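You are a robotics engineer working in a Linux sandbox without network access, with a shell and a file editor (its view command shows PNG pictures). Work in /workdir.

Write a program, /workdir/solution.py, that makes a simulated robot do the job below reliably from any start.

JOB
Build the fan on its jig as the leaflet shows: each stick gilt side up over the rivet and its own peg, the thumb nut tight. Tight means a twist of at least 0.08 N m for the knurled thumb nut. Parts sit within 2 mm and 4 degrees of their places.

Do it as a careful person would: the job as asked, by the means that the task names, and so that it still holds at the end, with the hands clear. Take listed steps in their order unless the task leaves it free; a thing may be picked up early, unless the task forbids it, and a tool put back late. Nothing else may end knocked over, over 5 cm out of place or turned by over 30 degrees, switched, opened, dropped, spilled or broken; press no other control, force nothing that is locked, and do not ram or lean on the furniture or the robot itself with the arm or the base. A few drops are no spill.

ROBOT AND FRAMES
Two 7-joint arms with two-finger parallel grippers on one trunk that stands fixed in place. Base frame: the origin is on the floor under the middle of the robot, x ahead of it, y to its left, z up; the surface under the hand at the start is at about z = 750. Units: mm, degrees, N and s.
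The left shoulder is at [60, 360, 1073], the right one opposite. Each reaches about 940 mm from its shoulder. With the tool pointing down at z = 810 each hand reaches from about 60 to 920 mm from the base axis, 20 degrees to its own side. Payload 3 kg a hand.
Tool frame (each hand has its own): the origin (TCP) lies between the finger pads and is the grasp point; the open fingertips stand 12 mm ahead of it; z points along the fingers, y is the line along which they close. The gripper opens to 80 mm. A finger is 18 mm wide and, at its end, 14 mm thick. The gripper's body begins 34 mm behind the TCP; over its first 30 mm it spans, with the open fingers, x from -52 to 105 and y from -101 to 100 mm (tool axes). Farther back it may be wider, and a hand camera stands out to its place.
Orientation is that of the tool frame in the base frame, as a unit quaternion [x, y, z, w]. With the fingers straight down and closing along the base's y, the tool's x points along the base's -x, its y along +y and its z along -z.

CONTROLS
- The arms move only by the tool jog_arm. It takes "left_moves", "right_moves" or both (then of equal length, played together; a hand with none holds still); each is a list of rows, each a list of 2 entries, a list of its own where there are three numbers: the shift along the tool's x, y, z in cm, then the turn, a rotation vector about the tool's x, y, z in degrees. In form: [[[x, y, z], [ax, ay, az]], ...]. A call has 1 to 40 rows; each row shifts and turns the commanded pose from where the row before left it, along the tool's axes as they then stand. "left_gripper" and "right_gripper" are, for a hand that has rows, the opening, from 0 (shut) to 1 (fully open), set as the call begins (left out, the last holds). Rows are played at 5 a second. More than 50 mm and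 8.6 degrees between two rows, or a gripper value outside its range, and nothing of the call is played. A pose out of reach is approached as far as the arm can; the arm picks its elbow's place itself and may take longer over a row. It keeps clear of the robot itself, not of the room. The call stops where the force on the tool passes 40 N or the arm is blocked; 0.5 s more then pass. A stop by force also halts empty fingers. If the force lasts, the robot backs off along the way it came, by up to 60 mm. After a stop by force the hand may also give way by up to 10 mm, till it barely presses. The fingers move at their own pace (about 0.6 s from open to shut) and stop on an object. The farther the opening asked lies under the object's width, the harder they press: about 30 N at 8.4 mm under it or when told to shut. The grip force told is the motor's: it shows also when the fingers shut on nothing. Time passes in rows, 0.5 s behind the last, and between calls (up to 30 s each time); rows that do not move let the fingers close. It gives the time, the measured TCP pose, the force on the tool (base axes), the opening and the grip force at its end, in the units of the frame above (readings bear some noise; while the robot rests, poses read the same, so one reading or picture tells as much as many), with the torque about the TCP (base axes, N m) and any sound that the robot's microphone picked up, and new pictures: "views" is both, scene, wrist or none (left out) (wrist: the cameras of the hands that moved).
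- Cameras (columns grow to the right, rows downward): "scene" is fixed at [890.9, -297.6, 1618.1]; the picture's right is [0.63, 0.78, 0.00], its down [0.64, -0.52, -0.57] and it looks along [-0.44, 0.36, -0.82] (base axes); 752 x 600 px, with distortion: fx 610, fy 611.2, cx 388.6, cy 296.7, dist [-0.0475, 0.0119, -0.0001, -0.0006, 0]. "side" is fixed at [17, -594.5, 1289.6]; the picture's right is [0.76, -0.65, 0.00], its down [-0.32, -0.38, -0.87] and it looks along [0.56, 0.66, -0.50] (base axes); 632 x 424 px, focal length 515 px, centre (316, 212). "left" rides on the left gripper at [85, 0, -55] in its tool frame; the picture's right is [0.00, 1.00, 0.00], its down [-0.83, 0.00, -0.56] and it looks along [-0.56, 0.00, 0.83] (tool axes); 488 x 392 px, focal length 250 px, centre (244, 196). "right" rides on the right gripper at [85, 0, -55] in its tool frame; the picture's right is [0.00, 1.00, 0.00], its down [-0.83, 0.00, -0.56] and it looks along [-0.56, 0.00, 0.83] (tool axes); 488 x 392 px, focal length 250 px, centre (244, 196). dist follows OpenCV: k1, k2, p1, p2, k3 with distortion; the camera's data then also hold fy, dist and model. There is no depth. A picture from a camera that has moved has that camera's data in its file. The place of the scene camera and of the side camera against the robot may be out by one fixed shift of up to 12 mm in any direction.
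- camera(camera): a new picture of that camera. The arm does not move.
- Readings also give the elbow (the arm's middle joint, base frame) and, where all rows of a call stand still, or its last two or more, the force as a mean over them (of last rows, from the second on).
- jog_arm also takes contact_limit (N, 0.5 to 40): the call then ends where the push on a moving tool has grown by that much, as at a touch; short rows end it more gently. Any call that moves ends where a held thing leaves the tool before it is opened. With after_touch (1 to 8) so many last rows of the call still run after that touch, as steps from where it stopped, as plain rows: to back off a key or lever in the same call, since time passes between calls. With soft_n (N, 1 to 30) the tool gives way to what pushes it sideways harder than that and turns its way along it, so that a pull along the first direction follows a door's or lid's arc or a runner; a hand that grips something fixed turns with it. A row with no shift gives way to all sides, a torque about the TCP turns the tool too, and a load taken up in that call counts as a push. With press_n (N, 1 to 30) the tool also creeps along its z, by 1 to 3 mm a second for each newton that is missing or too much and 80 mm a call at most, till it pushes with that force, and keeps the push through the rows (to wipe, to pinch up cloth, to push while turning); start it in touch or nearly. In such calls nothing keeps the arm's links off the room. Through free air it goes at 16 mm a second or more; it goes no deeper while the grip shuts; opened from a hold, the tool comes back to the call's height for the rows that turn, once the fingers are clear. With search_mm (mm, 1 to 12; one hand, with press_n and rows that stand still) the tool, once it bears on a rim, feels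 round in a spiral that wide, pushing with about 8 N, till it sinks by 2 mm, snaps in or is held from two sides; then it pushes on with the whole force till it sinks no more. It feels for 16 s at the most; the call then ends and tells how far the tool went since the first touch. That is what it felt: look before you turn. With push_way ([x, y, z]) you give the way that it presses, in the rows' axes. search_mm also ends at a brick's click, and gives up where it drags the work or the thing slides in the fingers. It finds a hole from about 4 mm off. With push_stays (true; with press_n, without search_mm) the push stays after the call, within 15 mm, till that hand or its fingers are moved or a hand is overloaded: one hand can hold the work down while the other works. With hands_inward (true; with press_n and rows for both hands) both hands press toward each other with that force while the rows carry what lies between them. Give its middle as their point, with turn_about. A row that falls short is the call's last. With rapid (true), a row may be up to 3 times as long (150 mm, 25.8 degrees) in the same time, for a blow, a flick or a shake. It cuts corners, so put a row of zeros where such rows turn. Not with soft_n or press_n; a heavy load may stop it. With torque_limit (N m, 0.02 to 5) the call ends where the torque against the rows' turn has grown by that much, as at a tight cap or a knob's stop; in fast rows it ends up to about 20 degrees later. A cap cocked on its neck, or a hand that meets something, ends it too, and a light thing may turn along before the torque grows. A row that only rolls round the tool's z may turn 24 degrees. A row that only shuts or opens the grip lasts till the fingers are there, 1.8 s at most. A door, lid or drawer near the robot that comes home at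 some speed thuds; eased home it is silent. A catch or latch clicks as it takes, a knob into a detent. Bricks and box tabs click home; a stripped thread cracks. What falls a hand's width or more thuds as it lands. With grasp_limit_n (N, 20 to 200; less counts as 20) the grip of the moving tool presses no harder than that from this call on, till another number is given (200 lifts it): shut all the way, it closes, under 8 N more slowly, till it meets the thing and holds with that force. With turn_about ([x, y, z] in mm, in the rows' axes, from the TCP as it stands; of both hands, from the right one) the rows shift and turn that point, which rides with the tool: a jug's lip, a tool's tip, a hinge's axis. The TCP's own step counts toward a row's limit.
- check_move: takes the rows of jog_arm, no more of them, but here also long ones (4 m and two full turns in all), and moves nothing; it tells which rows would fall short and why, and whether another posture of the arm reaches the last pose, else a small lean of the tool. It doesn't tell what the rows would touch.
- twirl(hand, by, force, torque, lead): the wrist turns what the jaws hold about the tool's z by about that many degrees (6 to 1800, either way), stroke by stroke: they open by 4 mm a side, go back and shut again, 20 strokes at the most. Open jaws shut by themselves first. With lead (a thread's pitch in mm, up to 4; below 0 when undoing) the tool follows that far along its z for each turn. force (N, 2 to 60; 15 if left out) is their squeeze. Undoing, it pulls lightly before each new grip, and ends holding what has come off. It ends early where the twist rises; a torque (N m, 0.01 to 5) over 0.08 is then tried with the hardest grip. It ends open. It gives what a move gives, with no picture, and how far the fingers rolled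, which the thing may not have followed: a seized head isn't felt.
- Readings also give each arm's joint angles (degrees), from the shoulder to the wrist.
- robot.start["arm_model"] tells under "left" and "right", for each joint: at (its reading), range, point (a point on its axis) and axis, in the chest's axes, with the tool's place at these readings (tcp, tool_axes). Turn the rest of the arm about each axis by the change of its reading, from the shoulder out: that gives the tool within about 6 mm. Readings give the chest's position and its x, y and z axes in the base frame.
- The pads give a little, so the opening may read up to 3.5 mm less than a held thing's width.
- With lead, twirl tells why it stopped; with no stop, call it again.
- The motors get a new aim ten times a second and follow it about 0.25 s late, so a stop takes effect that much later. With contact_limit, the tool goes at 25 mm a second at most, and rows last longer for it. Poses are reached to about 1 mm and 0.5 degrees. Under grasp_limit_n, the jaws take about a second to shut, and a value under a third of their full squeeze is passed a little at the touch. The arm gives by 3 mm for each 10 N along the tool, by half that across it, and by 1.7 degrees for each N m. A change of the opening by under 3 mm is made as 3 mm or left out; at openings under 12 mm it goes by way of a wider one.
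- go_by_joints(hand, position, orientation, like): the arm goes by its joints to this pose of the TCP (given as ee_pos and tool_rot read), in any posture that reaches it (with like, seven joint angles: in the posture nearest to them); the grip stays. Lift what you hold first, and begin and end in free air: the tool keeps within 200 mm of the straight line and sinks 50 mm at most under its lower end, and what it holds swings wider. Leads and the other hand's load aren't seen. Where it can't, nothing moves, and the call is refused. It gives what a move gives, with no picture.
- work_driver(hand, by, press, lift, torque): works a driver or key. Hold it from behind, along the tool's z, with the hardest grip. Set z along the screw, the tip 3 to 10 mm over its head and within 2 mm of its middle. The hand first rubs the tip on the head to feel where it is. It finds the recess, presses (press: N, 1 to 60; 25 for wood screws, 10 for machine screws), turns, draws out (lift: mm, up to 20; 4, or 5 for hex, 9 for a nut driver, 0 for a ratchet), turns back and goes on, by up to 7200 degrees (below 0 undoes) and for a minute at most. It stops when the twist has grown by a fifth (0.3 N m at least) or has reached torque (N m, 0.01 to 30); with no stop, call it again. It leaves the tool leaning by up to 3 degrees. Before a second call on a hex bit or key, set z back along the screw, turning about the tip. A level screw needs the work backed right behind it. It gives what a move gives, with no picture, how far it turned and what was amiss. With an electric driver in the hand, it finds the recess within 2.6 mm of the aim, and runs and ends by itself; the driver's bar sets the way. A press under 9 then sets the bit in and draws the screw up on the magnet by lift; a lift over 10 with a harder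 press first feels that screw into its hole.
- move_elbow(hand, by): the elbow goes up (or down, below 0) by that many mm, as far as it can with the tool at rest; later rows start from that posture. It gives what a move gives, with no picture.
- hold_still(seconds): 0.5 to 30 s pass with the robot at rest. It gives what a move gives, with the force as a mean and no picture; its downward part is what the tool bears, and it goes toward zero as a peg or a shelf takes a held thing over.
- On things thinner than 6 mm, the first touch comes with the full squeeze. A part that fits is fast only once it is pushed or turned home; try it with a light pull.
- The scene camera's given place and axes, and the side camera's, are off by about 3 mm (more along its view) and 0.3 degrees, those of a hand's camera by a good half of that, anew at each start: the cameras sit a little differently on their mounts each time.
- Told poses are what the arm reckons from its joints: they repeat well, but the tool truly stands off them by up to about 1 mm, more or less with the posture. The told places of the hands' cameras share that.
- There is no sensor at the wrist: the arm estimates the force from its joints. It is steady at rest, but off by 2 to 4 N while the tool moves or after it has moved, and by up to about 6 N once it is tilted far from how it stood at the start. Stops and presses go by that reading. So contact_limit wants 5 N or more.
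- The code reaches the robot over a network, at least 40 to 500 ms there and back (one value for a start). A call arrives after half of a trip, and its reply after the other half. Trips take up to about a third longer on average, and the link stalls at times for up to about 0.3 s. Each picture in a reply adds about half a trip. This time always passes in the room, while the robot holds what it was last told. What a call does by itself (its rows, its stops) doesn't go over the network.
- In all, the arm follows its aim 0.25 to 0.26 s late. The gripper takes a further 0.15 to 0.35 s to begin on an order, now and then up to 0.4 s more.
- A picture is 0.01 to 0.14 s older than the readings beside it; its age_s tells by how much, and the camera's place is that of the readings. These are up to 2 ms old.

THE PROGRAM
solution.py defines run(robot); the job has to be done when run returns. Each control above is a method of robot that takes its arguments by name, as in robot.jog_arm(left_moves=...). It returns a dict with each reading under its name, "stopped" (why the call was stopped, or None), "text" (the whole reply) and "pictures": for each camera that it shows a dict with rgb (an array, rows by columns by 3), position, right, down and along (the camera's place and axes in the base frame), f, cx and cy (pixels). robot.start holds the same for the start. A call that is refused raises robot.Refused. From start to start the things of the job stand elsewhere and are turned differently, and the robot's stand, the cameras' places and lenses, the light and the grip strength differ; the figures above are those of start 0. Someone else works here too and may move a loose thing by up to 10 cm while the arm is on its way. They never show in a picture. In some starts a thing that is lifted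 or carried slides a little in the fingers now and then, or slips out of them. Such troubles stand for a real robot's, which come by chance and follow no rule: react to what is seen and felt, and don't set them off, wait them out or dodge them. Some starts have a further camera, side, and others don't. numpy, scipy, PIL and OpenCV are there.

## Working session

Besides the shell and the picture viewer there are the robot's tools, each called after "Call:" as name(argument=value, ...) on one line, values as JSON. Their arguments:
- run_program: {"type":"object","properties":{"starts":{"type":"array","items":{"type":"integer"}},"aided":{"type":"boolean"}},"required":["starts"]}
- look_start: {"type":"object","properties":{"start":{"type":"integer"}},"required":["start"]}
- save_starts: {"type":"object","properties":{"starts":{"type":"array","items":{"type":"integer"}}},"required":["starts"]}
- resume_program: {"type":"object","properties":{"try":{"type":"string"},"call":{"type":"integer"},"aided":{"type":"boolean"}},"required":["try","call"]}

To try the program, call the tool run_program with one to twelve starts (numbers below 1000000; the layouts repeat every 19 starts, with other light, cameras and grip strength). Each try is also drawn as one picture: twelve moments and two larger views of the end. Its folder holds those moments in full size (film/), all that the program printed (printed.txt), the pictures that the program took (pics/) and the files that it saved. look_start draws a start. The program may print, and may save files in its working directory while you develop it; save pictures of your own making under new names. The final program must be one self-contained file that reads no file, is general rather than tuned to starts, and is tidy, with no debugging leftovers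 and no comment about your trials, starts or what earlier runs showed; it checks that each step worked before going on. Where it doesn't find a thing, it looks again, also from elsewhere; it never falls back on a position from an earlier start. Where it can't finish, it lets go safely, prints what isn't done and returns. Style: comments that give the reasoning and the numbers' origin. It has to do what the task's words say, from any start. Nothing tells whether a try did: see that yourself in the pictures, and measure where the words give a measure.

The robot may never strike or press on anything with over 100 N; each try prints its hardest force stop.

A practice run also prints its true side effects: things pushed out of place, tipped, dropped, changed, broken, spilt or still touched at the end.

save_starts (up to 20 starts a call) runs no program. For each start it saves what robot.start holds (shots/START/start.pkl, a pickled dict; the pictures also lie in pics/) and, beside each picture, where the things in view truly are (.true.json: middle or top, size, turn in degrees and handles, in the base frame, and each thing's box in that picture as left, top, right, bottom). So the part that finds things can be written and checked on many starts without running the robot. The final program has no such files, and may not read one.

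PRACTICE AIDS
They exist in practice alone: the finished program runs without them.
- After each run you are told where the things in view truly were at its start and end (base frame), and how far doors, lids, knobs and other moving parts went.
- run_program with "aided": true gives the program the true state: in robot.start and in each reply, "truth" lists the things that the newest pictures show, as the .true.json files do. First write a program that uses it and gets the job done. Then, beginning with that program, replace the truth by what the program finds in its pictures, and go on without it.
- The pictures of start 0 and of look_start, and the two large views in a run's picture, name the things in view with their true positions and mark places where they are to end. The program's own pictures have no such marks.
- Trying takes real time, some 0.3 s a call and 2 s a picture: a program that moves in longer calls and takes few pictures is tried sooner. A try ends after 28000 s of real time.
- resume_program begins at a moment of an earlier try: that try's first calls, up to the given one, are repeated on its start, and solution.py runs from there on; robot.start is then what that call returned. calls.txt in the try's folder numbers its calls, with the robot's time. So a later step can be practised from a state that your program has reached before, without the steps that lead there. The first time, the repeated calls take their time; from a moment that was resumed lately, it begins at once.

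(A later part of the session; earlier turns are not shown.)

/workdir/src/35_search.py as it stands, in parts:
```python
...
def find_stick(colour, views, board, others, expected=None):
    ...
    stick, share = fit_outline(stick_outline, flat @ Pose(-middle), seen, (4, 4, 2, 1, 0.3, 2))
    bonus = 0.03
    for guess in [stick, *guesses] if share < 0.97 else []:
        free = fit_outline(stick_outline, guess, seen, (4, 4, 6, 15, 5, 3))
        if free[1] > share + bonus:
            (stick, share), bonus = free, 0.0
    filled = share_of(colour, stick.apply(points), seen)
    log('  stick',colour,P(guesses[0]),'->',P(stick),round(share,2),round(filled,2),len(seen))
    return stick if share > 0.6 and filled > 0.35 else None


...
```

```bash
cd /workdir; sed -n 400,790p src/50_job.py
```

```text
        A touch on the plate beside the seat tells the height at which the head is home, and with that
        how far under the camera it hangs, which one picture cannot.
        """
        hand, held = self.fetch_small(RIVET)

        def over_seat(quarter, ahead=0.0):
            seat = self.room.jig @ level((ahead, 0, SEAT_FLOOR), 90 * quarter)
            rot = facing(heading_and_swing(seat.rot @ held.rot.T)[0])
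            return Pose(seat.pos - rot @ held.pos, rot)

        _, quarter = self.choose([over_seat(k) for k in range(4)], np.full(4, 10.0), [hand])
        self.travel(hand, over_seat(quarter, 30), above=7, then=[over_seat(quarter)])
        hand.check_grip()
        if not hand.advance(14):
            raise Trouble("the rivet does not meet the plate")
        log('  touch',hand.pose.pos[2])
        home = hand.press()
        log('  home',home,held.pos,self.room.jig.pos[2]); tlog('rivet')
        for dither in SEARCH:
            self.travel(hand, over_seat(quarter), above=35)
            view = hand.look()
            self.check_jig(view)
            held.pos[2] = home - self.room.jig.pos[2] - SEAT_FLOOR
            held = self.check_small(hand, view, 0.1)
            goal = over_seat(quarter) @ Pose((*dither, 0))
            hand.move(goal.raised(7))
            hand.settle(goal.raised(7), held.pos)
            hand.advance(11)
            log('  seat',(goal.inverse()@hand.pose).pos,hand.stopped is not None)
            z=hand.press()
            log('  pressed',z-home)
            if z < home + 1.5:  # the seat's rim is 3 mm high
                break
        else:
            raise Trouble("the rivet does not go into its seat")
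        hand.release(SMALL_OPENING)
        view = hand.look()
        self.check_jig(view)
        if not self.rivet_stands(view):
            raise Trouble("the rivet does not stand in its seat")
        self.room.rivet_in = True

    # -- the sticks ------------------------------------------------------------------------------

    def stick_grasps(self, stick, pose):
        """Ways to take a stick that is seen at `pose`.

        The fingertips go a little under it, or as deep as what lies there lets them. Where there is no
        room to lean as the stick does, the hand leans less.
        """
        # Pictures tell the roll about the stick's length only to some degrees.
        yaw, pitch, roll = Rotation.from_matrix(pose.rot).as_euler("ZYX", degrees=True)
        pitch, roll = pitch * (abs(pitch) > 1.2), roll * (abs(roll) > 7)
        slant = math.hypot(pitch, roll)
        solids, grasps = self.room.solids(stick), []
        for lean, x, slack, aside in itertools.product((1, 0.6, 0.3) if slant > 10 else (1,),
                                                       (STICK_GRIP, 48, 38, 28, 18, 8, 70, 90, 110, 130),
                                                       (20, 8), (0, 10, -10, 20, -20)):
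            rot = turn(z=yaw) @ turn(y=lean * pitch) @ turn(x=lean * roll) @ DOWN
            half = np.abs(turn(x=(1 - lean) * roll) @ (0, np.interp(x, *STICK_SIDE.T), 0))
            opening = 2 * half[1] + max(slack, 2 * abs(aside) + slack / 2)
            depth = GRIP_DEPTH + min(slant / 3, 3)
            tool = Pose(pose.apply((x, 0, 0)) + rot @ (0, aside, depth + half[2] - FINGERTIP), rot)
            tips = tool.apply(finger_points(opening))
            lift = max(0.0, np.max(height_of(solids, tips, 1.5) + 0.7 - tips[:, 2]))
            tool, depth = tool.raised(lift), depth - lift
            firm = depth >= GRIP_DEPTH and 38 <= x <= 48 and slant < 4
            merit = (40 + 2 * firm - 8 * (depth < GRIP_DEPTH) - 2 * lift - abs(x - STICK_GRIP) / 20 + slack / 20
                     - abs(aside) / 5 - (1 - lean) * slant / 5 - 8 * tool.near(self.tried, 9, 10))
            body = distance_to(solids + self.room.walls(), tool.apply(HAND_BODY)).min()
            if body > 0 and opening < 78 and depth > 0:
                grasps.append(Grasp(tool, opening, 2 * half[1], depth, firm, merit))
        return sorted(grasps, key=lambda grasp: -grasp.merit)

    def lies_in_place(self, view):
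        """Whether the next stick lies on the rivet and its peg.

        Hung up on either, one end is at least 3 mm too high, which is several pixels.
        """
        self.check_jig(view, self.room.jig @ stick_place(self.count))
        place = self.room.jig @ stick_place(self.count)
        seen, share = fit_outline(stick_outline, place, [view], (0.5, 0.5, 0.1, 0.1, 0.05, 0.4), (3, 2, 1.5))
        off = place.inverse() @ seen
        log('LAID',self.count,P(off),off.apply((135,0,0))-(135,0,0),round(share,2)); tlog(ORDER[self.count])
        return share > 0.7 and np.linalg.norm(off.pos) < 1.8

    def choose_stick(self, colour, unable):
        """A loose stick of this colour, a hand (if it can be, not one of the `unable`) and its pose for it.

        Of the two guards, one that has fallen goes first, as it could be in the way.
        """
        room, place = self.room, self.room.jig @ stick_place(self.count)
        choice = sorted((pose for name, pose in room.sticks if name == colour),
                        key=lambda pose: (abs(room.board.inverse().apply(pose.pos)[1]) > 190, pose.gap(place)[1]))
        for barred, stick in itertools.product((unable, ()), choice):
            grasps = self.stick_grasps(stick, stick)
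            hands = [hand for hand in self.hands if hand not in barred and grasps]
            with contextlib.suppress(OutOfReach):
                hand, index = self.choose([grasp.tool for grasp in grasps],
                                          np.array([grasp.merit for grasp in grasps]), hands)
                return stick, hand, grasps[index].tool
        raise Trouble(f"no {colour} stick is to be seen within reach")

    def grip_stick(self, hand, stick, view):
        """Grips the next stick, which the hand stands over and has this view of. Returns the grasp."""
        room, colour = self.room, ORDER[self.count]
        others = [entry for entry in room.sticks if entry[1] is not stick]
        seen = find_stick(colour, [view], room.board, others + list(zip(ORDER, room.laid_poses())), stick)
        log('STICK',colour,hand.side,P(seen)); tlog(colour)
        if not seen or seen.gap(stick)[0] > 25:
            raise Trouble(f"the {colour} stick is not where it was")
        if share_of("gilt", seen.apply(GILT_POINTS), [view]) < 0.3:
            raise Trouble(f"the {colour} stick lies gilt side down")
        grasp = next((grasp for grasp in self.stick_grasps(stick, seen)[:10]
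                      if hand.reaches([grasp.tool.raised(10), grasp.tool])), None)
        if grasp is None:
            raise OutOfReach(f"there is no way to take the {colour} stick")
        log('  grasp',(seen.inverse()@grasp.tool).pos,P(grasp.tool),grasp[1:],share_of("gilt", seen.apply(GILT_POINTS), [view]))
        self.tried.append(grasp.tool)
        hand.move(grasp.tool.raised(10), opening=grasp.opening)
        shallow, free_force = grasp.depth < GRIP_DEPTH, hand.force
        if shallow:
            hand.settle(grasp.tool.raised(10), rounds=1)
        if hand.lower(hand.pose.pos[2] - grasp.tool.pos[2] + 4 * shallow, step=3 if grasp.firm else 1.5):
            hand.rest(free_force)
            grasp = grasp._replace(firm=False)
        log('  down',hand.pose.pos[2]-grasp.tool.pos[2])
        if hand.pose.pos[2] > grasp.tool.pos[2] + grasp.depth - 0.7:
            raise Trouble(f"the fingers met something beside the {colour} stick")
        hand.grip_edges(grasp.width)
        held = hand.pose.inverse() @ seen
        held.pos[1] -= held.apply((held.pos[0], 0, 0))[1]  # the pads have centred it
        room.sticks, hand.load = others, (colour, held)
        return grasp

    def put_stick(self, hand, side):
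        """Lays the stick in a hand on a free stretch of the rails, if it can be on this side (+1: left).

        The hand has room to lean by 15 degrees. A stick that sits further aslant settles as it is let go.
        """
        colour, held = hand.load
        slant = rotation_vector(DOWN @ held.rot)
        left = turn(*slant * max(0.0, 1 - 15 / max(np.linalg.norm(slant), 1)))
        lowest = (np.vstack(STICK_BODIES) @ left[2]).min()
        places, room_left = self.room.rack_places()
        tools = [place @ Pose(-lowest * UP, left) @ held.inverse() for place in places]
        ways = np.array([tool.gap(hand.pose)[0] for tool in tools])
        wanted = [side * self.room.board.inverse().apply(place.pos)[1] > 0 for place in places]
        merits = np.minimum(room_left, 12) + 8 + 8 * np.array(wanted) - ways / 100
        _, index = self.choose(tools, merits * (self.room.room_for(HAND_BODY, tools) > 0), [hand])
        log('PUTBACK',colour,P(places[index]),room_left[index],slant)
        self.travel(hand, tools[index], above=10)
        hand.lower(10)
        hand.release(hand.opening + 14)
        self.room.sticks.append((colour, places[index]))

    def check_stick(self, hand, view):
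        """Where a stick sits in the fingers. It turns between the pads easily, so that is tried too."""
        hand.check_grip()
        colour, held = hand.load
        pivot, fits = Pose((0, 0, held.pos[2])), []
        for pitch, slide in itertools.product((0, 4, -4, 9, -9, 15), (0, 5, -5)):
            guess = view.tool @ pivot @ Pose((slide, 0, 0), turn(y=pitch)) @ pivot.inverse() @ held
            fits.append(fit_outline(stick_outline, guess, [view], (2, 2, 2, 2, 2, 2)))
            if fits[-1][1] > 0.85:
                break
        pose, share = max(fits, key=lambda fit: fit[1])
        log('  held',(view.tool.inverse()@pose).pos,rotation_vector(DOWN@view.tool.rot.T@pose.rot),round(share,2),len(fits))
        if share < 0.65:
            raise Trouble(f"the {colour} stick has slid in the fingers")
        hand.load = colour, view.tool.inverse() @ pose
        return hand.load[1]

    def thread_stick(self, hand):
        """Brings the stick in a hand down over the rivet, past the ledge, and onto the stick before."""
        room, index, held = self.room, self.count, hand.load[1]
        ledge = room.jig @ level((0, 0, SEAT_FLOOR + LEDGE), stick_place(index).yaw)

        def at(height, pitch=0.0):
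            return over_ledge(ledge, held, height, pitch)

        for attempt in range(4):
            self.travel(hand, at(RIVET_LENGTH - LEDGE + 8).shifted(14 * ledge.rot[:, 0]),
                        then=[at(3.5), at(0, 11)])
            view = hand.look()
            held = self.check_stick(hand, view)
            if angle_between(held.rot[:, 2], -UP) > 12 or not 35 < held.pos[0] < 53:
                raise Trouble("the stick sits badly in the fingers")
            self.check_jig(view, view.tool @ held)
            foot = self.check_rivet(view).pos
            ledge = level(foot + LEDGE * UP, bearing(room.jig.apply(peg_shoulder(index)) - foot))
            hand.move(at(10))
            hand.settle(at(10), held.pos, rounds=2)
            hand.move(at(3.5), step=2)
            tilts = TILTS[attempt % 2:] + TILTS[:1]
            tilt = next((tilt for tilt in tilts if hand.reaches(past_ledge(ledge, held, *tilt))), None)
            if tilt is None:
                hand.move(at(12), step=3)
                raise OutOfReach(f"the {hand.side} hand cannot tilt the stick there")
            hand.move(*past_ledge(ledge, held, *tilt))
            view = hand.look()
            before=held
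            held = self.check_stick(hand, view)
            height = (ledge.inverse() @ view.tool @ held).pos[2] - STICK_THICKNESS
            log('TRIAL',index,attempt,view.n,tilt,(ledge.inverse() @ view.tool @ held).pos-(0,0,2),'slip',rotation_vector(before.rot.T@held.rot))
            if height > -1.5 and height < 2:
                # Too near the ledge to tell: a stick that is caught does not follow the hand further.
                hand.move(hand.pose.raised(-1.5))
                view = hand.look()
                held = self.check_stick(hand, view)
                height = (ledge.inverse() @ view.tool @ held).pos[2] - STICK_THICKNESS
                log('TRIAL+',height)
            if height < -1.2:
                hand.settle(at(height, 4), held.pos, rounds=1)
                return self.sink_stick(hand, ledge, height)
            hand.move(at(max(height, 0) + 1), at(12), step=3)
        raise Trouble("the stick does not go over the rivet")

    def sink_stick(self, hand, ledge, height):
        """Takes a stick from this height on the rivet's shank down to its place, and lets go.

        The fingertips must stay over the stick before; for the last ones that takes a slight slope.
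        """
        held = hand.load[1]
        seat = stick_place(self.count).pos[2] - STICK_THICKNESS - SEAT_FLOOR - LEDGE
        above = seat + 0.3 + max(0.0, -held.inverse().apply(finger_points(14))[:, 2].min() - STICK_THICKNESS)
        slope = math.degrees(max(0.0, above + 2.2) / 35)
        way = [over_ledge(ledge, held, station, slope) for station in (height, min(above, -2.2))]
        hand.jog(hand.rows(way, 3) + [STILL], contact_limit=6)
        hand.release(26)

    def handle_stick(self, hand, stick, view):
        """Grips a stick and takes it a step further. Tells whether it should now lie in its place.

        One that lay awkwardly is first laid on the rails. One that is on the rivet's shank already is
        only turned onto its peg: pulled off, it could bind and lift the rivet.
        """
        grasp = self.grip_stick(hand, stick, view)
        ledge = self.room.jig @ level((0, 0, SEAT_FLOOR + LEDGE), stick_place(self.count).yaw)
        hole = (ledge.inverse() @ hand.pose @ hand.load[1]).pos
        if np.linalg.norm(hole[:2]) < 2.5 and hole[2] < 0.5:
            ledge, height = ledge @ Pose((*hole[:2], 0)), min(hole[2] - 0.5, -2.2)
            log('ON SHANK',hole)
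            hand.move(over_ledge(ledge, hand.load[1], height, 4), step=2)
            self.sink_stick(hand, ledge, height)
            return True
        hand.move(hand.pose.raised(10), step=5)
        hand.check_grip()
        self.tried = []
        if grasp.firm:
            self.thread_stick(hand)
        else:
            self.travel(hand, hand.pose, above=30)
            self.check_stick(hand, hand.look())
            self.put_stick(hand, hand.sign)
        return grasp.firm

    def lay_stick(self):
        """Lays the next stick. A hand that lacks the reach leaves it to the other."""
        room, unable = self.room, []
        for _ in range(5):
            stick, hand, tool = self.choose_stick(ORDER[self.count], unable)
            try:
                self.travel(hand, tool, above=LOOK_HEIGHT, opening=STICK_OPENING)
                view = hand.look()
                if max(stick.gap(room.jig @ stick_place(self.count))) < 8 and self.lies_in_place(view):
                    room.sticks = [entry for entry in room.sticks if entry[1] is not stick]
                elif not self.handle_stick(hand, stick, view):
                    continue
                elif not self.lies_in_place(hand.look()):
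                    raise Trouble("the stick does not lie in its place")
                room.laid.append(stick_place(self.count))
                self.count += 1
                return
            except OutOfReach as far:
                log('HANDOVER',far)
                unable.append(hand)
                if hand.load:
                    self.put_stick(hand, -hand.sign)
        raise Trouble("neither hand gets the stick to its place")

    # -- the nut ---------------------------------------------------------------------------------

    def over_rivet(self, height, hands=None):
        """A hand, and its pose for holding the nut this high over the thread's end."""
        point = self.room.jig.apply((0, 0, SEAT_FLOOR + LEDGE + height + NUT.grip_height))
        tools = [Pose(point, facing(heading)) for heading in range(0, 360, 20)]
        hand, index = self.choose(tools, np.full(len(tools), 10.0), hands)
        return hand, tools[index]

    def start_nut(self):
        """Sets the nut on the rivet's tip. Returns the hand, which still holds it."""
        hand, _ = self.fetch_small(NUT)
        _, tool = self.over_rivet(RIVET_LENGTH - LEDGE + 8, [hand])
        self.travel(hand, tool @ Pose((-50, 0, 0)), then=[tool])  # the nut must not hide the rivet
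        view = hand.look()
        held = self.check_small(hand, view)
        self.check_jig(view)
        goal = Pose(self.check_rivet(view).apply((0, 0, RIVET_LENGTH + 3)) - tool.rot @ held.pos, tool.rot)
        hand.move(goal)
        hand.settle(goal, held.pos)
        hand.check_grip()
        hand.advance(8, 6)
        log('NUT on',(goal.inverse()@hand.pose).pos,hand.stopped is not None)
        return hand

    def screw_nut(self):
        """Runs the nut down in rounds of two turns, looking after each, until the twist has risen."""
        hand = None if self.room.nut_on else self.start_nut()
        height = 2.0
        for _ in range(8):
            if not (hand and hand.load):
                hand, tool = self.over_rivet(max(height - 1, 0), hand and [hand])
                self.travel(hand, tool, above=12, opening=SMALL_OPENING + 4)
                hand.settle(tool.raised(12), rounds=1)
                hand.lower(12)
            hand.note(self.robot.twirl(hand=hand.side, by=720, lead=THREAD_PITCH, torque=TIGHTENING))
            log('  twirl',hand.reply.get('fingers rolled'),hand.stopped)
            twist = twist_reached(hand.stopped)
            hand.release(SMALL_OPENING + 4)
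            view = hand.look()
            self.check_jig(view)
            height = self.nut_height(view)
            if height is None:
                raise Trouble("the nut is not on the rivet")
            if twist > 1.5 * TIGHT and height < 1.5:  # the thread is 5 mm long
                self.nut_tight = True
                return
        raise Trouble("the nut does not run down")

    # -- the whole -------------------------------------------------------------------------------

    def put_down(self, hand):
        """Sets down what a hand holds: in a good place if it can, or else just where it is."""
        try:
            if hand.load[0] in ORDER:
                self.put_stick(hand, hand.sign)
            else:
                self.put_small(hand, 0)
        except (Trouble, self.robot.Refused):
            if hand.opening > 2.0:
                hand.lower(hand.pose.pos[2] - self.room.ground(hand.pose.pos) - FINGERTIP)
                hand.release(hand.opening + 14)

    def clear_hands(self):
        """Empties the hands and takes them out of the way, the lower one first."""
        for hand in sorted(self.hands, key=lambda hand: hand.pose.pos[2]):
            hand.jog([STILL])
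            if hand.load and hand.opening > 2.0:
                self.put_down(hand)
            elif hand.opening < 10:
                hand.set_opening(12)  # a stick that has turned on edge reads like empty fingers
            hand.load = None
            self.park(hand)

    def steps(self):
        """Does the steps that are left, and yields after each."""
        if not self.room.rivet_in:
            self.seat_rivet()
            yield
        while self.count < len(ORDER):
            self.lay_stick()
            yield
        self.screw_nut()

    def undone(self):
        left = [] if self.room and self.room.rivet_in else ["the rivet"]
        left += [f"the {colour} stick" for colour in ORDER[self.count:]]
        return left + ([] if self.nut_tight else ["the thumb nut"])

    def build(self):
        failures = 0
        while not self.nut_tight and failures < len(SHIFTS):
            try:
                self.survey(SHIFTS[failures])
                for _ in self.steps():
                    failures = 0
            except (Trouble, self.robot.Refused) as trouble:
                print(f"Looking again: {trouble}")
                log('TROUBLE',trouble)
                failures += 1
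            if self.room:
                self.clear_hands()
        print("Not done: " + ", ".join(self.undone()) if self.undone() else "The fan is built.")


def run(robot):
    Builder(robot).build()
```

```bash
cd /workdir; sed -i 's/return stick if share > 0.6 and filled > 0.35/return stick if share > 0.55 and filled > 0.35/' src/35_search.py; dev/build.sh && echo ok; cat dev/lg.sh; cat dev/ed.py
```

```text
ok
#!/bin/bash
# usage: lg.sh RUN [grep pattern]
for d in /workdir/runs/$(printf %03d $1)_*; do echo "== $d"; tail -4 $d/printed.txt; grep -v "^    [lr] t=\|^  look v" $d/log.txt | grep -E "${2:-.}" | sed 's/np.float64//g' | cut -c1-${3:-230}; done
class F:
    def __init__(s,name):
        import glob
        s.path=glob.glob(f'/workdir/src/{name}*.py')[0]; s.s=open(s.path).read()
    def rep(s,a,b):
        assert s.s.count(a)==1,(s.s.count(a),a)
        s.s=s.s.replace(a,b); s.save()
    def between(s,a,b,new):
        i=s.s.index(a); j=s.s.index(b,i)
        s.s=s.s[:i]+new+s.s[j:]; s.save()
    def save(s): open(s.path,'w').write(s.s)
```

Call:
run_program(starts=[64,73], aided=true)

```text
start 64: the program ran to its end; ended at 827 s after 442 calls; force stops 0; side effects: none; picture: runs/037_start64/film.png
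truly, at the start (base frame, mm): fan jig middle [493.0, 50.0, 780.0], turned -90.0 degrees; fan rivet middle [293.0, 375.0, 775.0], turned -58.0 degrees; fan guard stick middle [373.0, 347.0, 770.0], turned 90.0 degrees; red fan stick middle [538.0, -246.0, 770.0], turned -90.0 degrees; orange fan stick middle [503.0, 347.0, 770.0], turned 90.0 degrees; yellow fan stick middle [343.0, -246.0, 770.0], turned -90.0 degrees; green fan stick middle [603.0, -246.0, 770.0], turned -90.0 degrees; teal fan stick middle [438.0, 347.0, 770.0], turned 90.0 degrees; blue fan stick middle [408.0, -246.0, 770.0], turned -90.0 degrees; purple fan stick middle [568.0, 347.0, 770.0], turned 90.0 degrees; fan guard stick middle [473.0, -246.0, 770.0], turned -90.0 degrees; knurled thumb nut middle [278.0, 57.0, 757.0], turned -111.0 degrees; fan kit board middle [468.0, 50.0, 759.0], turned -90.0 degrees; fan leaflet middle [788.0, 52.0, 883.0], turned -89.0 degrees
truly, at the end (base frame, mm): fan jig middle [493.0, 50.0, 780.0], turned -90.0 degrees; fan rivet middle [413.0, 50.0, 789.0], turned 176.0 degrees; fan guard stick middle [458.0, 118.0, 779.0], turned 56.0 degrees; red fan stick middle [474.0, 104.0, 781.0], turned 42.0 degrees; orange fan stick middle [485.0, 88.0, 783.0], turned 28.0 degrees; yellow fan stick middle [492.0, 70.0, 785.0], turned 14.0 degrees; green fan stick middle [495.0, 50.0, 787.0], turned 0.0 degrees; teal fan stick middle [492.0, 30.0, 789.0], turned -14.0 degrees; blue fan stick middle [485.0, 11.0, 791.0], turned -28.0 degrees; purple fan stick middle [473.0, -5.0, 793.0], turned -42.0 degrees; fan guard stick middle [458.0, -18.0, 795.0], turned -56.0 degrees; knurled thumb nut middle [413.0, 50.0, 805.0], turned 79.0 degrees
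The fan is built.

start 73: the program ran to its end; ended at 860 s after 359 calls; force stops 0; side effects: none; picture: runs/037_start73/film.png
truly, at the start (base frame, mm): fan jig middle [461.0, -12.0, 780.0], turned 0.0 degrees; fan rivet middle [350.0, 168.0, 775.0], turned 152.0 degrees; fan guard stick middle [373.0, 347.0, 770.0], turned 90.0 degrees; red fan stick middle [538.0, -246.0, 770.0], turned -90.0 degrees; orange fan stick middle [503.0, 347.0, 770.0], turned 90.0 degrees; yellow fan stick middle [343.0, -246.0, 770.0], turned -90.0 degrees; green fan stick middle [603.0, -246.0, 770.0], turned -90.0 degrees; teal fan stick middle [438.0, 347.0, 770.0], turned 90.0 degrees; blue fan stick middle [408.0, -246.0, 770.0], turned -90.0 degrees; purple fan stick middle [568.0, 347.0, 770.0], turned 90.0 degrees; fan guard stick middle [473.0, -246.0, 770.0], turned -90.0 degrees; knurled thumb nut middle [307.0, 163.0, 766.0], turned -23.0 degrees; fan leaflet middle [783.0, 91.0, 883.0], turned -85.0 degrees; fan kit board middle [468.0, 50.0, 759.0], turned -90.0 degrees
truly, at the end (base frame, mm): fan jig middle [461.0, -12.0, 780.0], turned 0.0 degrees; fan rivet middle [460.0, -92.0, 789.0], turned 176.0 degrees; fan guard stick middle [393.0, -46.0, 779.0], turned 146.0 degrees; red fan stick middle [407.0, -31.0, 781.0], turned 132.0 degrees; orange fan stick middle [423.0, -19.0, 783.0], turned 118.0 degrees; yellow fan stick middle [442.0, -12.0, 785.0], turned 104.0 degrees; green fan stick middle [461.0, -10.0, 787.0], turned 89.0 degrees; teal fan stick middle [481.0, -13.0, 789.0], turned 75.0 degrees; blue fan stick middle [500.0, -20.0, 791.0], turned 61.0 degrees; purple fan stick middle [516.0, -32.0, 793.0], turned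 47.0 degrees; fan guard stick middle [528.0, -47.0, 795.0], turned 33.0 degrees; knurled thumb nut middle [460.0, -92.0, 805.0], turned -47.0 degrees
The fan is built.
```

```bash
cd /workdir; dev/lg.sh 37 "TROUBLE|HANDOVER|UNTWIST|PUTBACK|TRIAL|LAID|grasp|twirl|check|SURVEY" 200
```

```text
== /workdir/runs/037_start64
The fan is built.
SURVEY (467.69,47.96,758.58) yaw -0.09 tilt 0.01 (412.75,48.02,758.90) yaw 0.00 tilt 0.17 [('red', 771, 0), ('yellow', 770, 0), ('green', 771, 2), ('teal', 771, 3), ('blue', 771, 2), ('purple', 772, 1
    check 0 left hand would fall short: row 4, 5 (row 4: joint 4 at its end (1 is at the shoulder); short by 23.0 mm and 0.0 degrees; another posture of the arm reaches the last pose)
    check 0 left hand would fall short: row 4, 5, 6 (row 4: joint 4 at its end (1 is at the shoulder); short by 19.0 mm and 0.0 degrees; another posture of the arm reaches the last pose)
    check 0 left hand would fall short: row 7, 8 (row 7: joint 4 at its end (1 is at the shoulder); short by 23.0 mm and 0.0 degrees; another posture of the arm reaches the last pose)
    check 0 left hand would fall short: row 4, 5 (row 4: joint 4 at its end (1 is at the shoulder); short by 24.0 mm and 0.0 degrees; another posture of the arm reaches the last pose)
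    check -1 left hand would fall short: row 10, 11 (row 10: joint 4 at its end (1 is at the shoulder); short by 23.0 mm and 0.0 degrees; another posture of the arm reaches the last pose)
    check 0 left hand would fall short: row 5, 6 (row 5: the arm would meet the robot's body; short by 38.0 mm and 0.0 degrees; no clear posture reaches the last pose from here; it does with the tool 
    check 0 left hand would fall short: row 4, 5 (row 4: joint 4 at its end (1 is at the shoulder); short by 29.0 mm and 0.0 degrees; another posture of the arm reaches the last pose)
UNTWIST left [128.2, 59.8, -77.9, 173.1, 75.6, 51.1, 74.3]
    check 0 left hand would fall short: row 5, 6 (row 5: joint 4 at its end (1 is at the shoulder); short by 25.0 mm and 0.0 degrees; another posture of the arm reaches the last pose)
    check 0 left hand would fall short: row 5, 6 (row 5: the arm would meet the robot's body; short by 33.0 mm and 0.0 degrees; no clear posture reaches the last pose from here; it does with the tool 
    check 0 left hand would fall short: row 6, 7 (row 6: joint 4 at its end (1 is at the shoulder); short by 25.0 mm and 0.0 degrees; another posture of the arm reaches the last pose)
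    check 0 left hand would fall short: row 6, 7 (row 6: joint 4 at its end (1 is at the shoulder); short by 43.0 mm and 0.0 degrees; another posture of the arm reaches the last pose)
    check 0 left hand would fall short: row 8, 9 (row 8: joint 4 at its end (1 is at the shoulder); short by 26.0 mm and 0.0 degrees; another posture of the arm reaches the last pose)
    check 0 left hand would fall short: row 5, 6 (row 5: joint 4 at its end (1 is at the shoulder); short by 25.0 mm and 0.0 degrees; another posture of the arm reaches the last pose)
    check 0 left hand would fall short: row 7, 8 (row 7: joint 4 at its end (1 is at the shoulder); short by 12.0 mm and 0.0 degrees; another posture of the arm reaches the last pose)
    check 0 left hand would fall short: row 5, 6 (row 5: joint 4 at its end (1 is at the shoulder); short by 25.0 mm and 0.0 degrees; another posture of the arm reaches the last pose)
    check 0 left hand would fall short: row 7, 8 (row 7: joint 4 at its end (1 is at the shoulder); short by 26.0 mm and 0.0 degrees; another posture of the arm reaches the last pose)
    check 0 left hand would fall short: row 9, 10 (row 9: the arm would meet the robot's body; short by 59.0 mm and 0.0 degrees; another posture of the arm reaches the last pose)
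UNTWIST left [-67.3, -54.3, 96.6, 167.0, 63.9, 59.2, 111.9]
    check 0 left hand would fall short: row 5 (row 5: joint 4 at its end (1 is at the shoulder); short by 23.0 mm and 0.0 degrees; another posture of the arm reaches the last pose)
    check 0 left hand would fall short: row 6 (row 6: joint 4 at its end (1 is at the shoulder); short by 24.0 mm and 0.0 degrees; another posture of the arm reaches the last pose)
    check 0 left hand would fall short: row 6 (row 6: joint 4 at its end (1 is at the shoulder); short by 24.0 mm and 0.0 degrees; another posture of the arm reaches the last pose)
    check 0 left hand would fall short: row 5 (row 5: joint 4 at its end (1 is at the shoulder); short by 24.0 mm and 0.0 degrees; another posture of the arm reaches the last pose)
    check 0 left hand would fall short: row 8 (row 8: joint 4 at its end (1 is at the shoulder); short by 25.0 mm and 0.0 degrees; another posture of the arm reaches the last pose)
    check 0 left hand would fall short: row 7 (row 7: joint 4 at its end (1 is at the shoulder); short by 24.0 mm and 0.0 degrees; another posture of the arm reaches the last pose)
    check -1 left hand would fall short: row 10, 11, 12 (row 10: the arm would meet the robot's body; short by 3.0 mm and 3.0 degrees; another posture of the arm reaches the last pose)
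    check 0 left hand would fall short: row 5 (row 5: joint 4 at its end (1 is at the shoulder); short by 24.0 mm and 0.0 degrees; another posture of the arm reaches the last pose)
    check 0 left hand would fall short: row 8 (row 8: joint 4 at its end (1 is at the shoulder); short by 25.0 mm and 0.0 degrees; another posture of the arm reaches the last pose)
    check -1 left hand would fall short: row 11, 12 (row 11: the arm would meet the robot's body; short by 57.0 mm and 0.0 degrees; another posture of the arm reaches the last pose)
    check 0 left hand would fall short: row 5 (row 5: joint 4 at its end (1 is at the shoulder); short by 24.0 mm and 0.0 degrees; another posture of the arm reaches the last pose)
    check 0 left hand would fall short: row 5 (row 5: joint 4 at its end (1 is at the shoulder); short by 24.0 mm and 0.0 degrees; another posture of the arm reaches the last pose)
    check 0 left hand would fall short: row 9, 10 (row 9: joint 4, 7 at its end (1 is at the shoulder); short by 28.0 mm and 0.0 degrees; another posture of the arm reaches the last pose)
    check 0 left hand would fall short: row 9, 10 (row 9: the arm would meet the robot's body; short by 59.0 mm and 0.0 degrees; another posture of the arm reaches the last pose)
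    check 0 left hand would fall short: row 8 (row 8: joint 4 at its end (1 is at the shoulder); short by 25.0 mm and 0.0 degrees; another posture of the arm reaches the last pose)
    check -1 left hand would fall short: row 10, 11 (row 10: the arm would meet the robot's body; short by 59.0 mm and 0.0 degrees; another posture of the arm reaches the last pose)
  grasp [43.95 -0.03  8.3 ] (373.05,308.15,779.98) yaw -90.15 tilt 180.00 ((34.50542372881356), (14.50542372881356), 3.7, True, 43.0) 0.9230769230769231
TRIAL 0 0 23 (15, 15) [-0.18 -0.23 -1.98] slip [-0.23  0.24 -0.02]
LAID 0 (0.69,0.18,0.13) yaw -0.17 tilt 0.02 [ 0.69 -0.23  0.17] 0.95
  grasp [43.95 -0.03  8.3 ] (537.49,-209.71,779.33) yaw 89.76 tilt 180.00 ((34.50542372881356), (14.50542372881356), 3.7, True, 43.0) 0.8461538461538461
TRIAL 1 0 27 (15, 15) [ 0.18 -0.07 -2.17] slip [-0.12  0.11  0.07]
LAID 1 (-0.72,-0.15,-0.05) yaw 0.16 tilt 0.06 [-0.72  0.22 -0.18] 0.94
  grasp [43.95 -0.02  8.3 ] (503.07,308.19,779.76) yaw -90.16 tilt 180.00 ((34.50542372881356), (14.50542372881356), 3.7, True, 43.0) 0.8461538461538461
TRIAL 2 0 31 (15, 15) [ 0.04  0.2  -1.98] slip [-0.03  0.11 -0.1 ]
LAID 2 (-0.05,-0.18,0.06) yaw 0.04 tilt 0.05 [-0.05 -0.1   0.18] 0.95
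  grasp [43.96 -0.03  8.3 ] (342.55,-209.55,779.54) yaw 89.77 tilt 180.00 ((34.50542372881356), (14.50542372881356), 3.7, True, 43.0) 0.9230769230769231
TRIAL 3 0 35 (15, 15) [ 0.02  0.15 -2.27] slip [-0.09  0.02  0.01]
LAID 3 (0.76,0.43,-0.04) yaw 0.06 tilt 0.04 [ 0.76  0.57 -0.15] 0.95
  grasp [ 43.96 -10.     8.3 ] (592.58,-209.91,779.07) yaw 89.76 tilt 180.00 ((44.50542372881356), (14.50542372881356), 3.7, True, 41.0) 0.9230769230769231
TRIAL 4 0 39 (15, 15) [ 0.21 -0.5  -2.61] slip [ 0.09  0.16 -0.06]
LAID 4 (0.12,-0.01,-0.01) yaw 0.00 tilt 0.04 [ 0.12 -0.01 -0.11] 0.95
  grasp [43.95 -0.02  8.3 ] (438.06,308.39,779.83) yaw -90.16 tilt 180.00 ((34.50542372881356), (14.50542372881356), 3.7, True, 43.0) 0.9230769230769231
TRIAL 5 0 43 (15, 15) [-0.35 -0.2   8.52] slip [ 0.33 13.94  0.22]
TRIAL 5 1 45 (15, -15) [-0.09  1.   -2.48] slip [-0.06  0.04  0.02]
LAID 5 (0.18,-0.20,-0.01) yaw -0.02 tilt 0.03 [ 0.18 -0.24  0.07] 0.98
  grasp [43.96 -0.04  8.3 ] (407.83,-209.54,779.14) yaw 89.77 tilt 180.00 ((34.50542372881356), (14.50542372881356), 3.7, True, 43.0) 0.8461538461538461
TRIAL 6 0 49 (15, 15) [-0.09  0.88 -2.4 ] slip [ 0.12  0.06 -0.05]
LAID 6 (0.23,0.13,0.02) yaw -0.20 tilt 0.04 [ 0.23 -0.33  0.12] 0.95
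  grasp [43.95 -0.02  8.3 ] (568.04,307.88,779.72) yaw -90.17 tilt 180.00 ((34.50542372881356), (14.50542372881356), 3.7, True, 43.0) 0.7692307692307693
TRIAL 7 0 53 (15, 15) [ 0.31 -0.14 -1.73] slip [ 0.01  0.2  -0.  ]
LAID 7 (0.32,-0.01,0.16) yaw -0.06 tilt 0.14 [ 0.32 -0.16  0.49] 0.93
  grasp [43.95 -0.    8.3 ] (472.81,-209.34,779.71) yaw 89.77 tilt 180.00 ((34.50542372881356), (14.50542372881356), 3.7, True, 43.0) 0.9230769230769231
TRIAL 8 0 57 (15, 15) [-0.5   0.05 -0.74] slip [-0.02  2.51 -0.3 ]
TRIAL+ -1.6457171766970298
LAID 8 (0.32,-0.06,0.05) yaw -0.30 tilt 0.06 [ 0.31 -0.77  0.18] 0.96
UNTWIST right [52.8, -16.6, -52.1, 133.0, -15.0, 58.3, 9.9]
  twirl 720.0 None
  twirl 720.0 None
  twirl 720.0 None
  twirl 225.0 the twist at the wrist rose to the torque asked for
== /workdir/runs/037_start73
The fan is built.
SURVEY (466.50,49.22,759.05) yaw 0.19 tilt 0.01 (458.38,-92.68,760.62) yaw 89.64 tilt 0.07 [('red', 772, 0), ('yellow', 771, 0), ('green', 772, 2), ('teal', 772, 2), ('blue', 771, 3), ('purple', 771, 
  grasp [43.93 -0.01  8.3 ] (372.53,308.29,779.66) yaw -90.15 tilt 180.00 ((34.50542372881356), (14.50542372881356), 3.7, True, 43.0) 0.9230769230769231
TRIAL 0 0 18 (15, 15) [ 0.38  0.28 -2.86] slip [-0.13  0.12 -0.05]
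LAID 0 (-0.81,0.75,0.11) yaw -0.14 tilt 0.03 [-0.81  0.42  0.17] 0.94
  grasp [43.96  0.01  8.3 ] (538.22,-208.00,780.07) yaw 90.11 tilt 180.00 ((34.50542372881356), (14.50542372881356), 3.7, True, 43.0) 0.9230769230769231
TRIAL 1 0 22 (15, 15) [-0.8   0.17 -2.43] slip [-0.06  0.07 -0.1 ]
LAID 1 (0.59,-0.00,0.13) yaw -0.04 tilt 0.09 [ 0.59 -0.1   0.33] 0.95
  grasp [43.93  0.03  8.3 ] (502.48,308.50,779.65) yaw -90.17 tilt 180.00 ((34.50542372881356), (14.50542372881356), 3.7, True, 43.0) 0.8461538461538461
TRIAL 2 0 26 (15, 15) [ 1.4   0.44 -1.81] slip [-0.29  0.35 -0.03]
LAID 2 (-0.17,0.12,-0.01) yaw 0.03 tilt 0.05 [-0.17  0.19 -0.12] 0.96
UNTWIST left [-12.9, 48.8, 62.1, 119.8, -59.5, 51.5, -157.1]
  grasp [43.98 -0.01  8.3 ] (343.07,-209.01,779.81) yaw 90.13 tilt 180.00 ((34.50542372881356), (14.50542372881356), 3.7, True, 43.0) 0.9230769230769231
TRIAL 3 0 30 (15, 15) [-0.15 -0.43 -1.69] slip [-0.24 -0.01 -0.01]
LAID 3 (-0.42,0.01,-0.02) yaw -0.20 tilt 0.01 [-0.42 -0.45 -0.01] 0.96
UNTWIST right [-89.1, -26.3, 131.4, 135.4, 37.9, 32.2, -91.7]
  grasp [43.97 -9.99  8.32] (593.09,-208.13,780.05) yaw 90.11 tilt 180.00 ((44.50542372881356), (14.50542372881356), 3.7, True, 41.0) 0.9230769230769231
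TRIAL 4 0 34 (15, 15) [-0.28  0.12 -2.04] slip [ 0.1   0.19 -0.11]
LAID 4 (-0.49,0.21,0.16) yaw -0.29 tilt 0.12 [-0.49 -0.46  0.43] 0.93
  grasp [43.92 -0.01  8.3 ] (437.52,308.73,779.55) yaw -90.18 tilt 180.00 ((34.50542372881356), (14.50542372881356), 3.7, True, 43.0) 0.9230769230769231
TRIAL 5 0 38 (15, 15) [-0.6  -0.01 -1.89] slip [ 0.12  0.13 -0.04]
LAID 5 (-0.16,-0.01,0.01) yaw -0.16 tilt 0.02 [-0.16 -0.38 -0.02] 0.94
  grasp [43.97 -0.    8.3 ] (408.18,-208.54,780.02) yaw 90.13 tilt 180.00 ((34.50542372881356), (14.50542372881356), 3.7, True, 43.0) 0.7692307692307693
TRIAL 6 0 42 (15, 15) [ 0.12  0.76 -2.42] slip [ 0.    0.05 -0.11]
LAID 6 (-0.30,-0.31,0.19) yaw 0.01 tilt 0.16 [-0.3  -0.28  0.57] 0.92
UNTWIST left [51.3, -17.5, -61.2, 130.7, -17.6, 59.2, 0.5]
  grasp [43.93 -0.01  8.3 ] (567.49,308.71,779.44) yaw -90.16 tilt 180.00 ((34.50542372881356), (14.50542372881356), 3.7, True, 43.0) 0.8461538461538461
TRIAL 7 0 46 (15, 15) [ 0.04  0.45 -1.94] slip [ 0.42  0.07 -0.19]
LAID 7 (0.42,-0.41,0.05) yaw -0.10 tilt 0.04 [ 0.42 -0.63  0.12] 0.97
  grasp [43.95  0.01  8.3 ] (473.07,-207.95,780.46) yaw 90.13 tilt 180.00 ((34.50542372881356), (14.50542372881356), 3.7, True, 43.0) 0.9230769230769231
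TRIAL 8 0 50 (15, 15) [-1.08  0.46 -0.49] slip [ 0.02  2.62 -0.34]
TRIAL+ -2.11998351170495
LAID 8 (-0.05,-0.03,0.04) yaw -0.01 tilt 0.07 [-0.05 -0.05  0.22] 0.95
  twirl 720.0 None
  twirl 720.0 None
  twirl 720.0 None
  twirl 353.0 the twist at the wrist rose to the torque asked for
```

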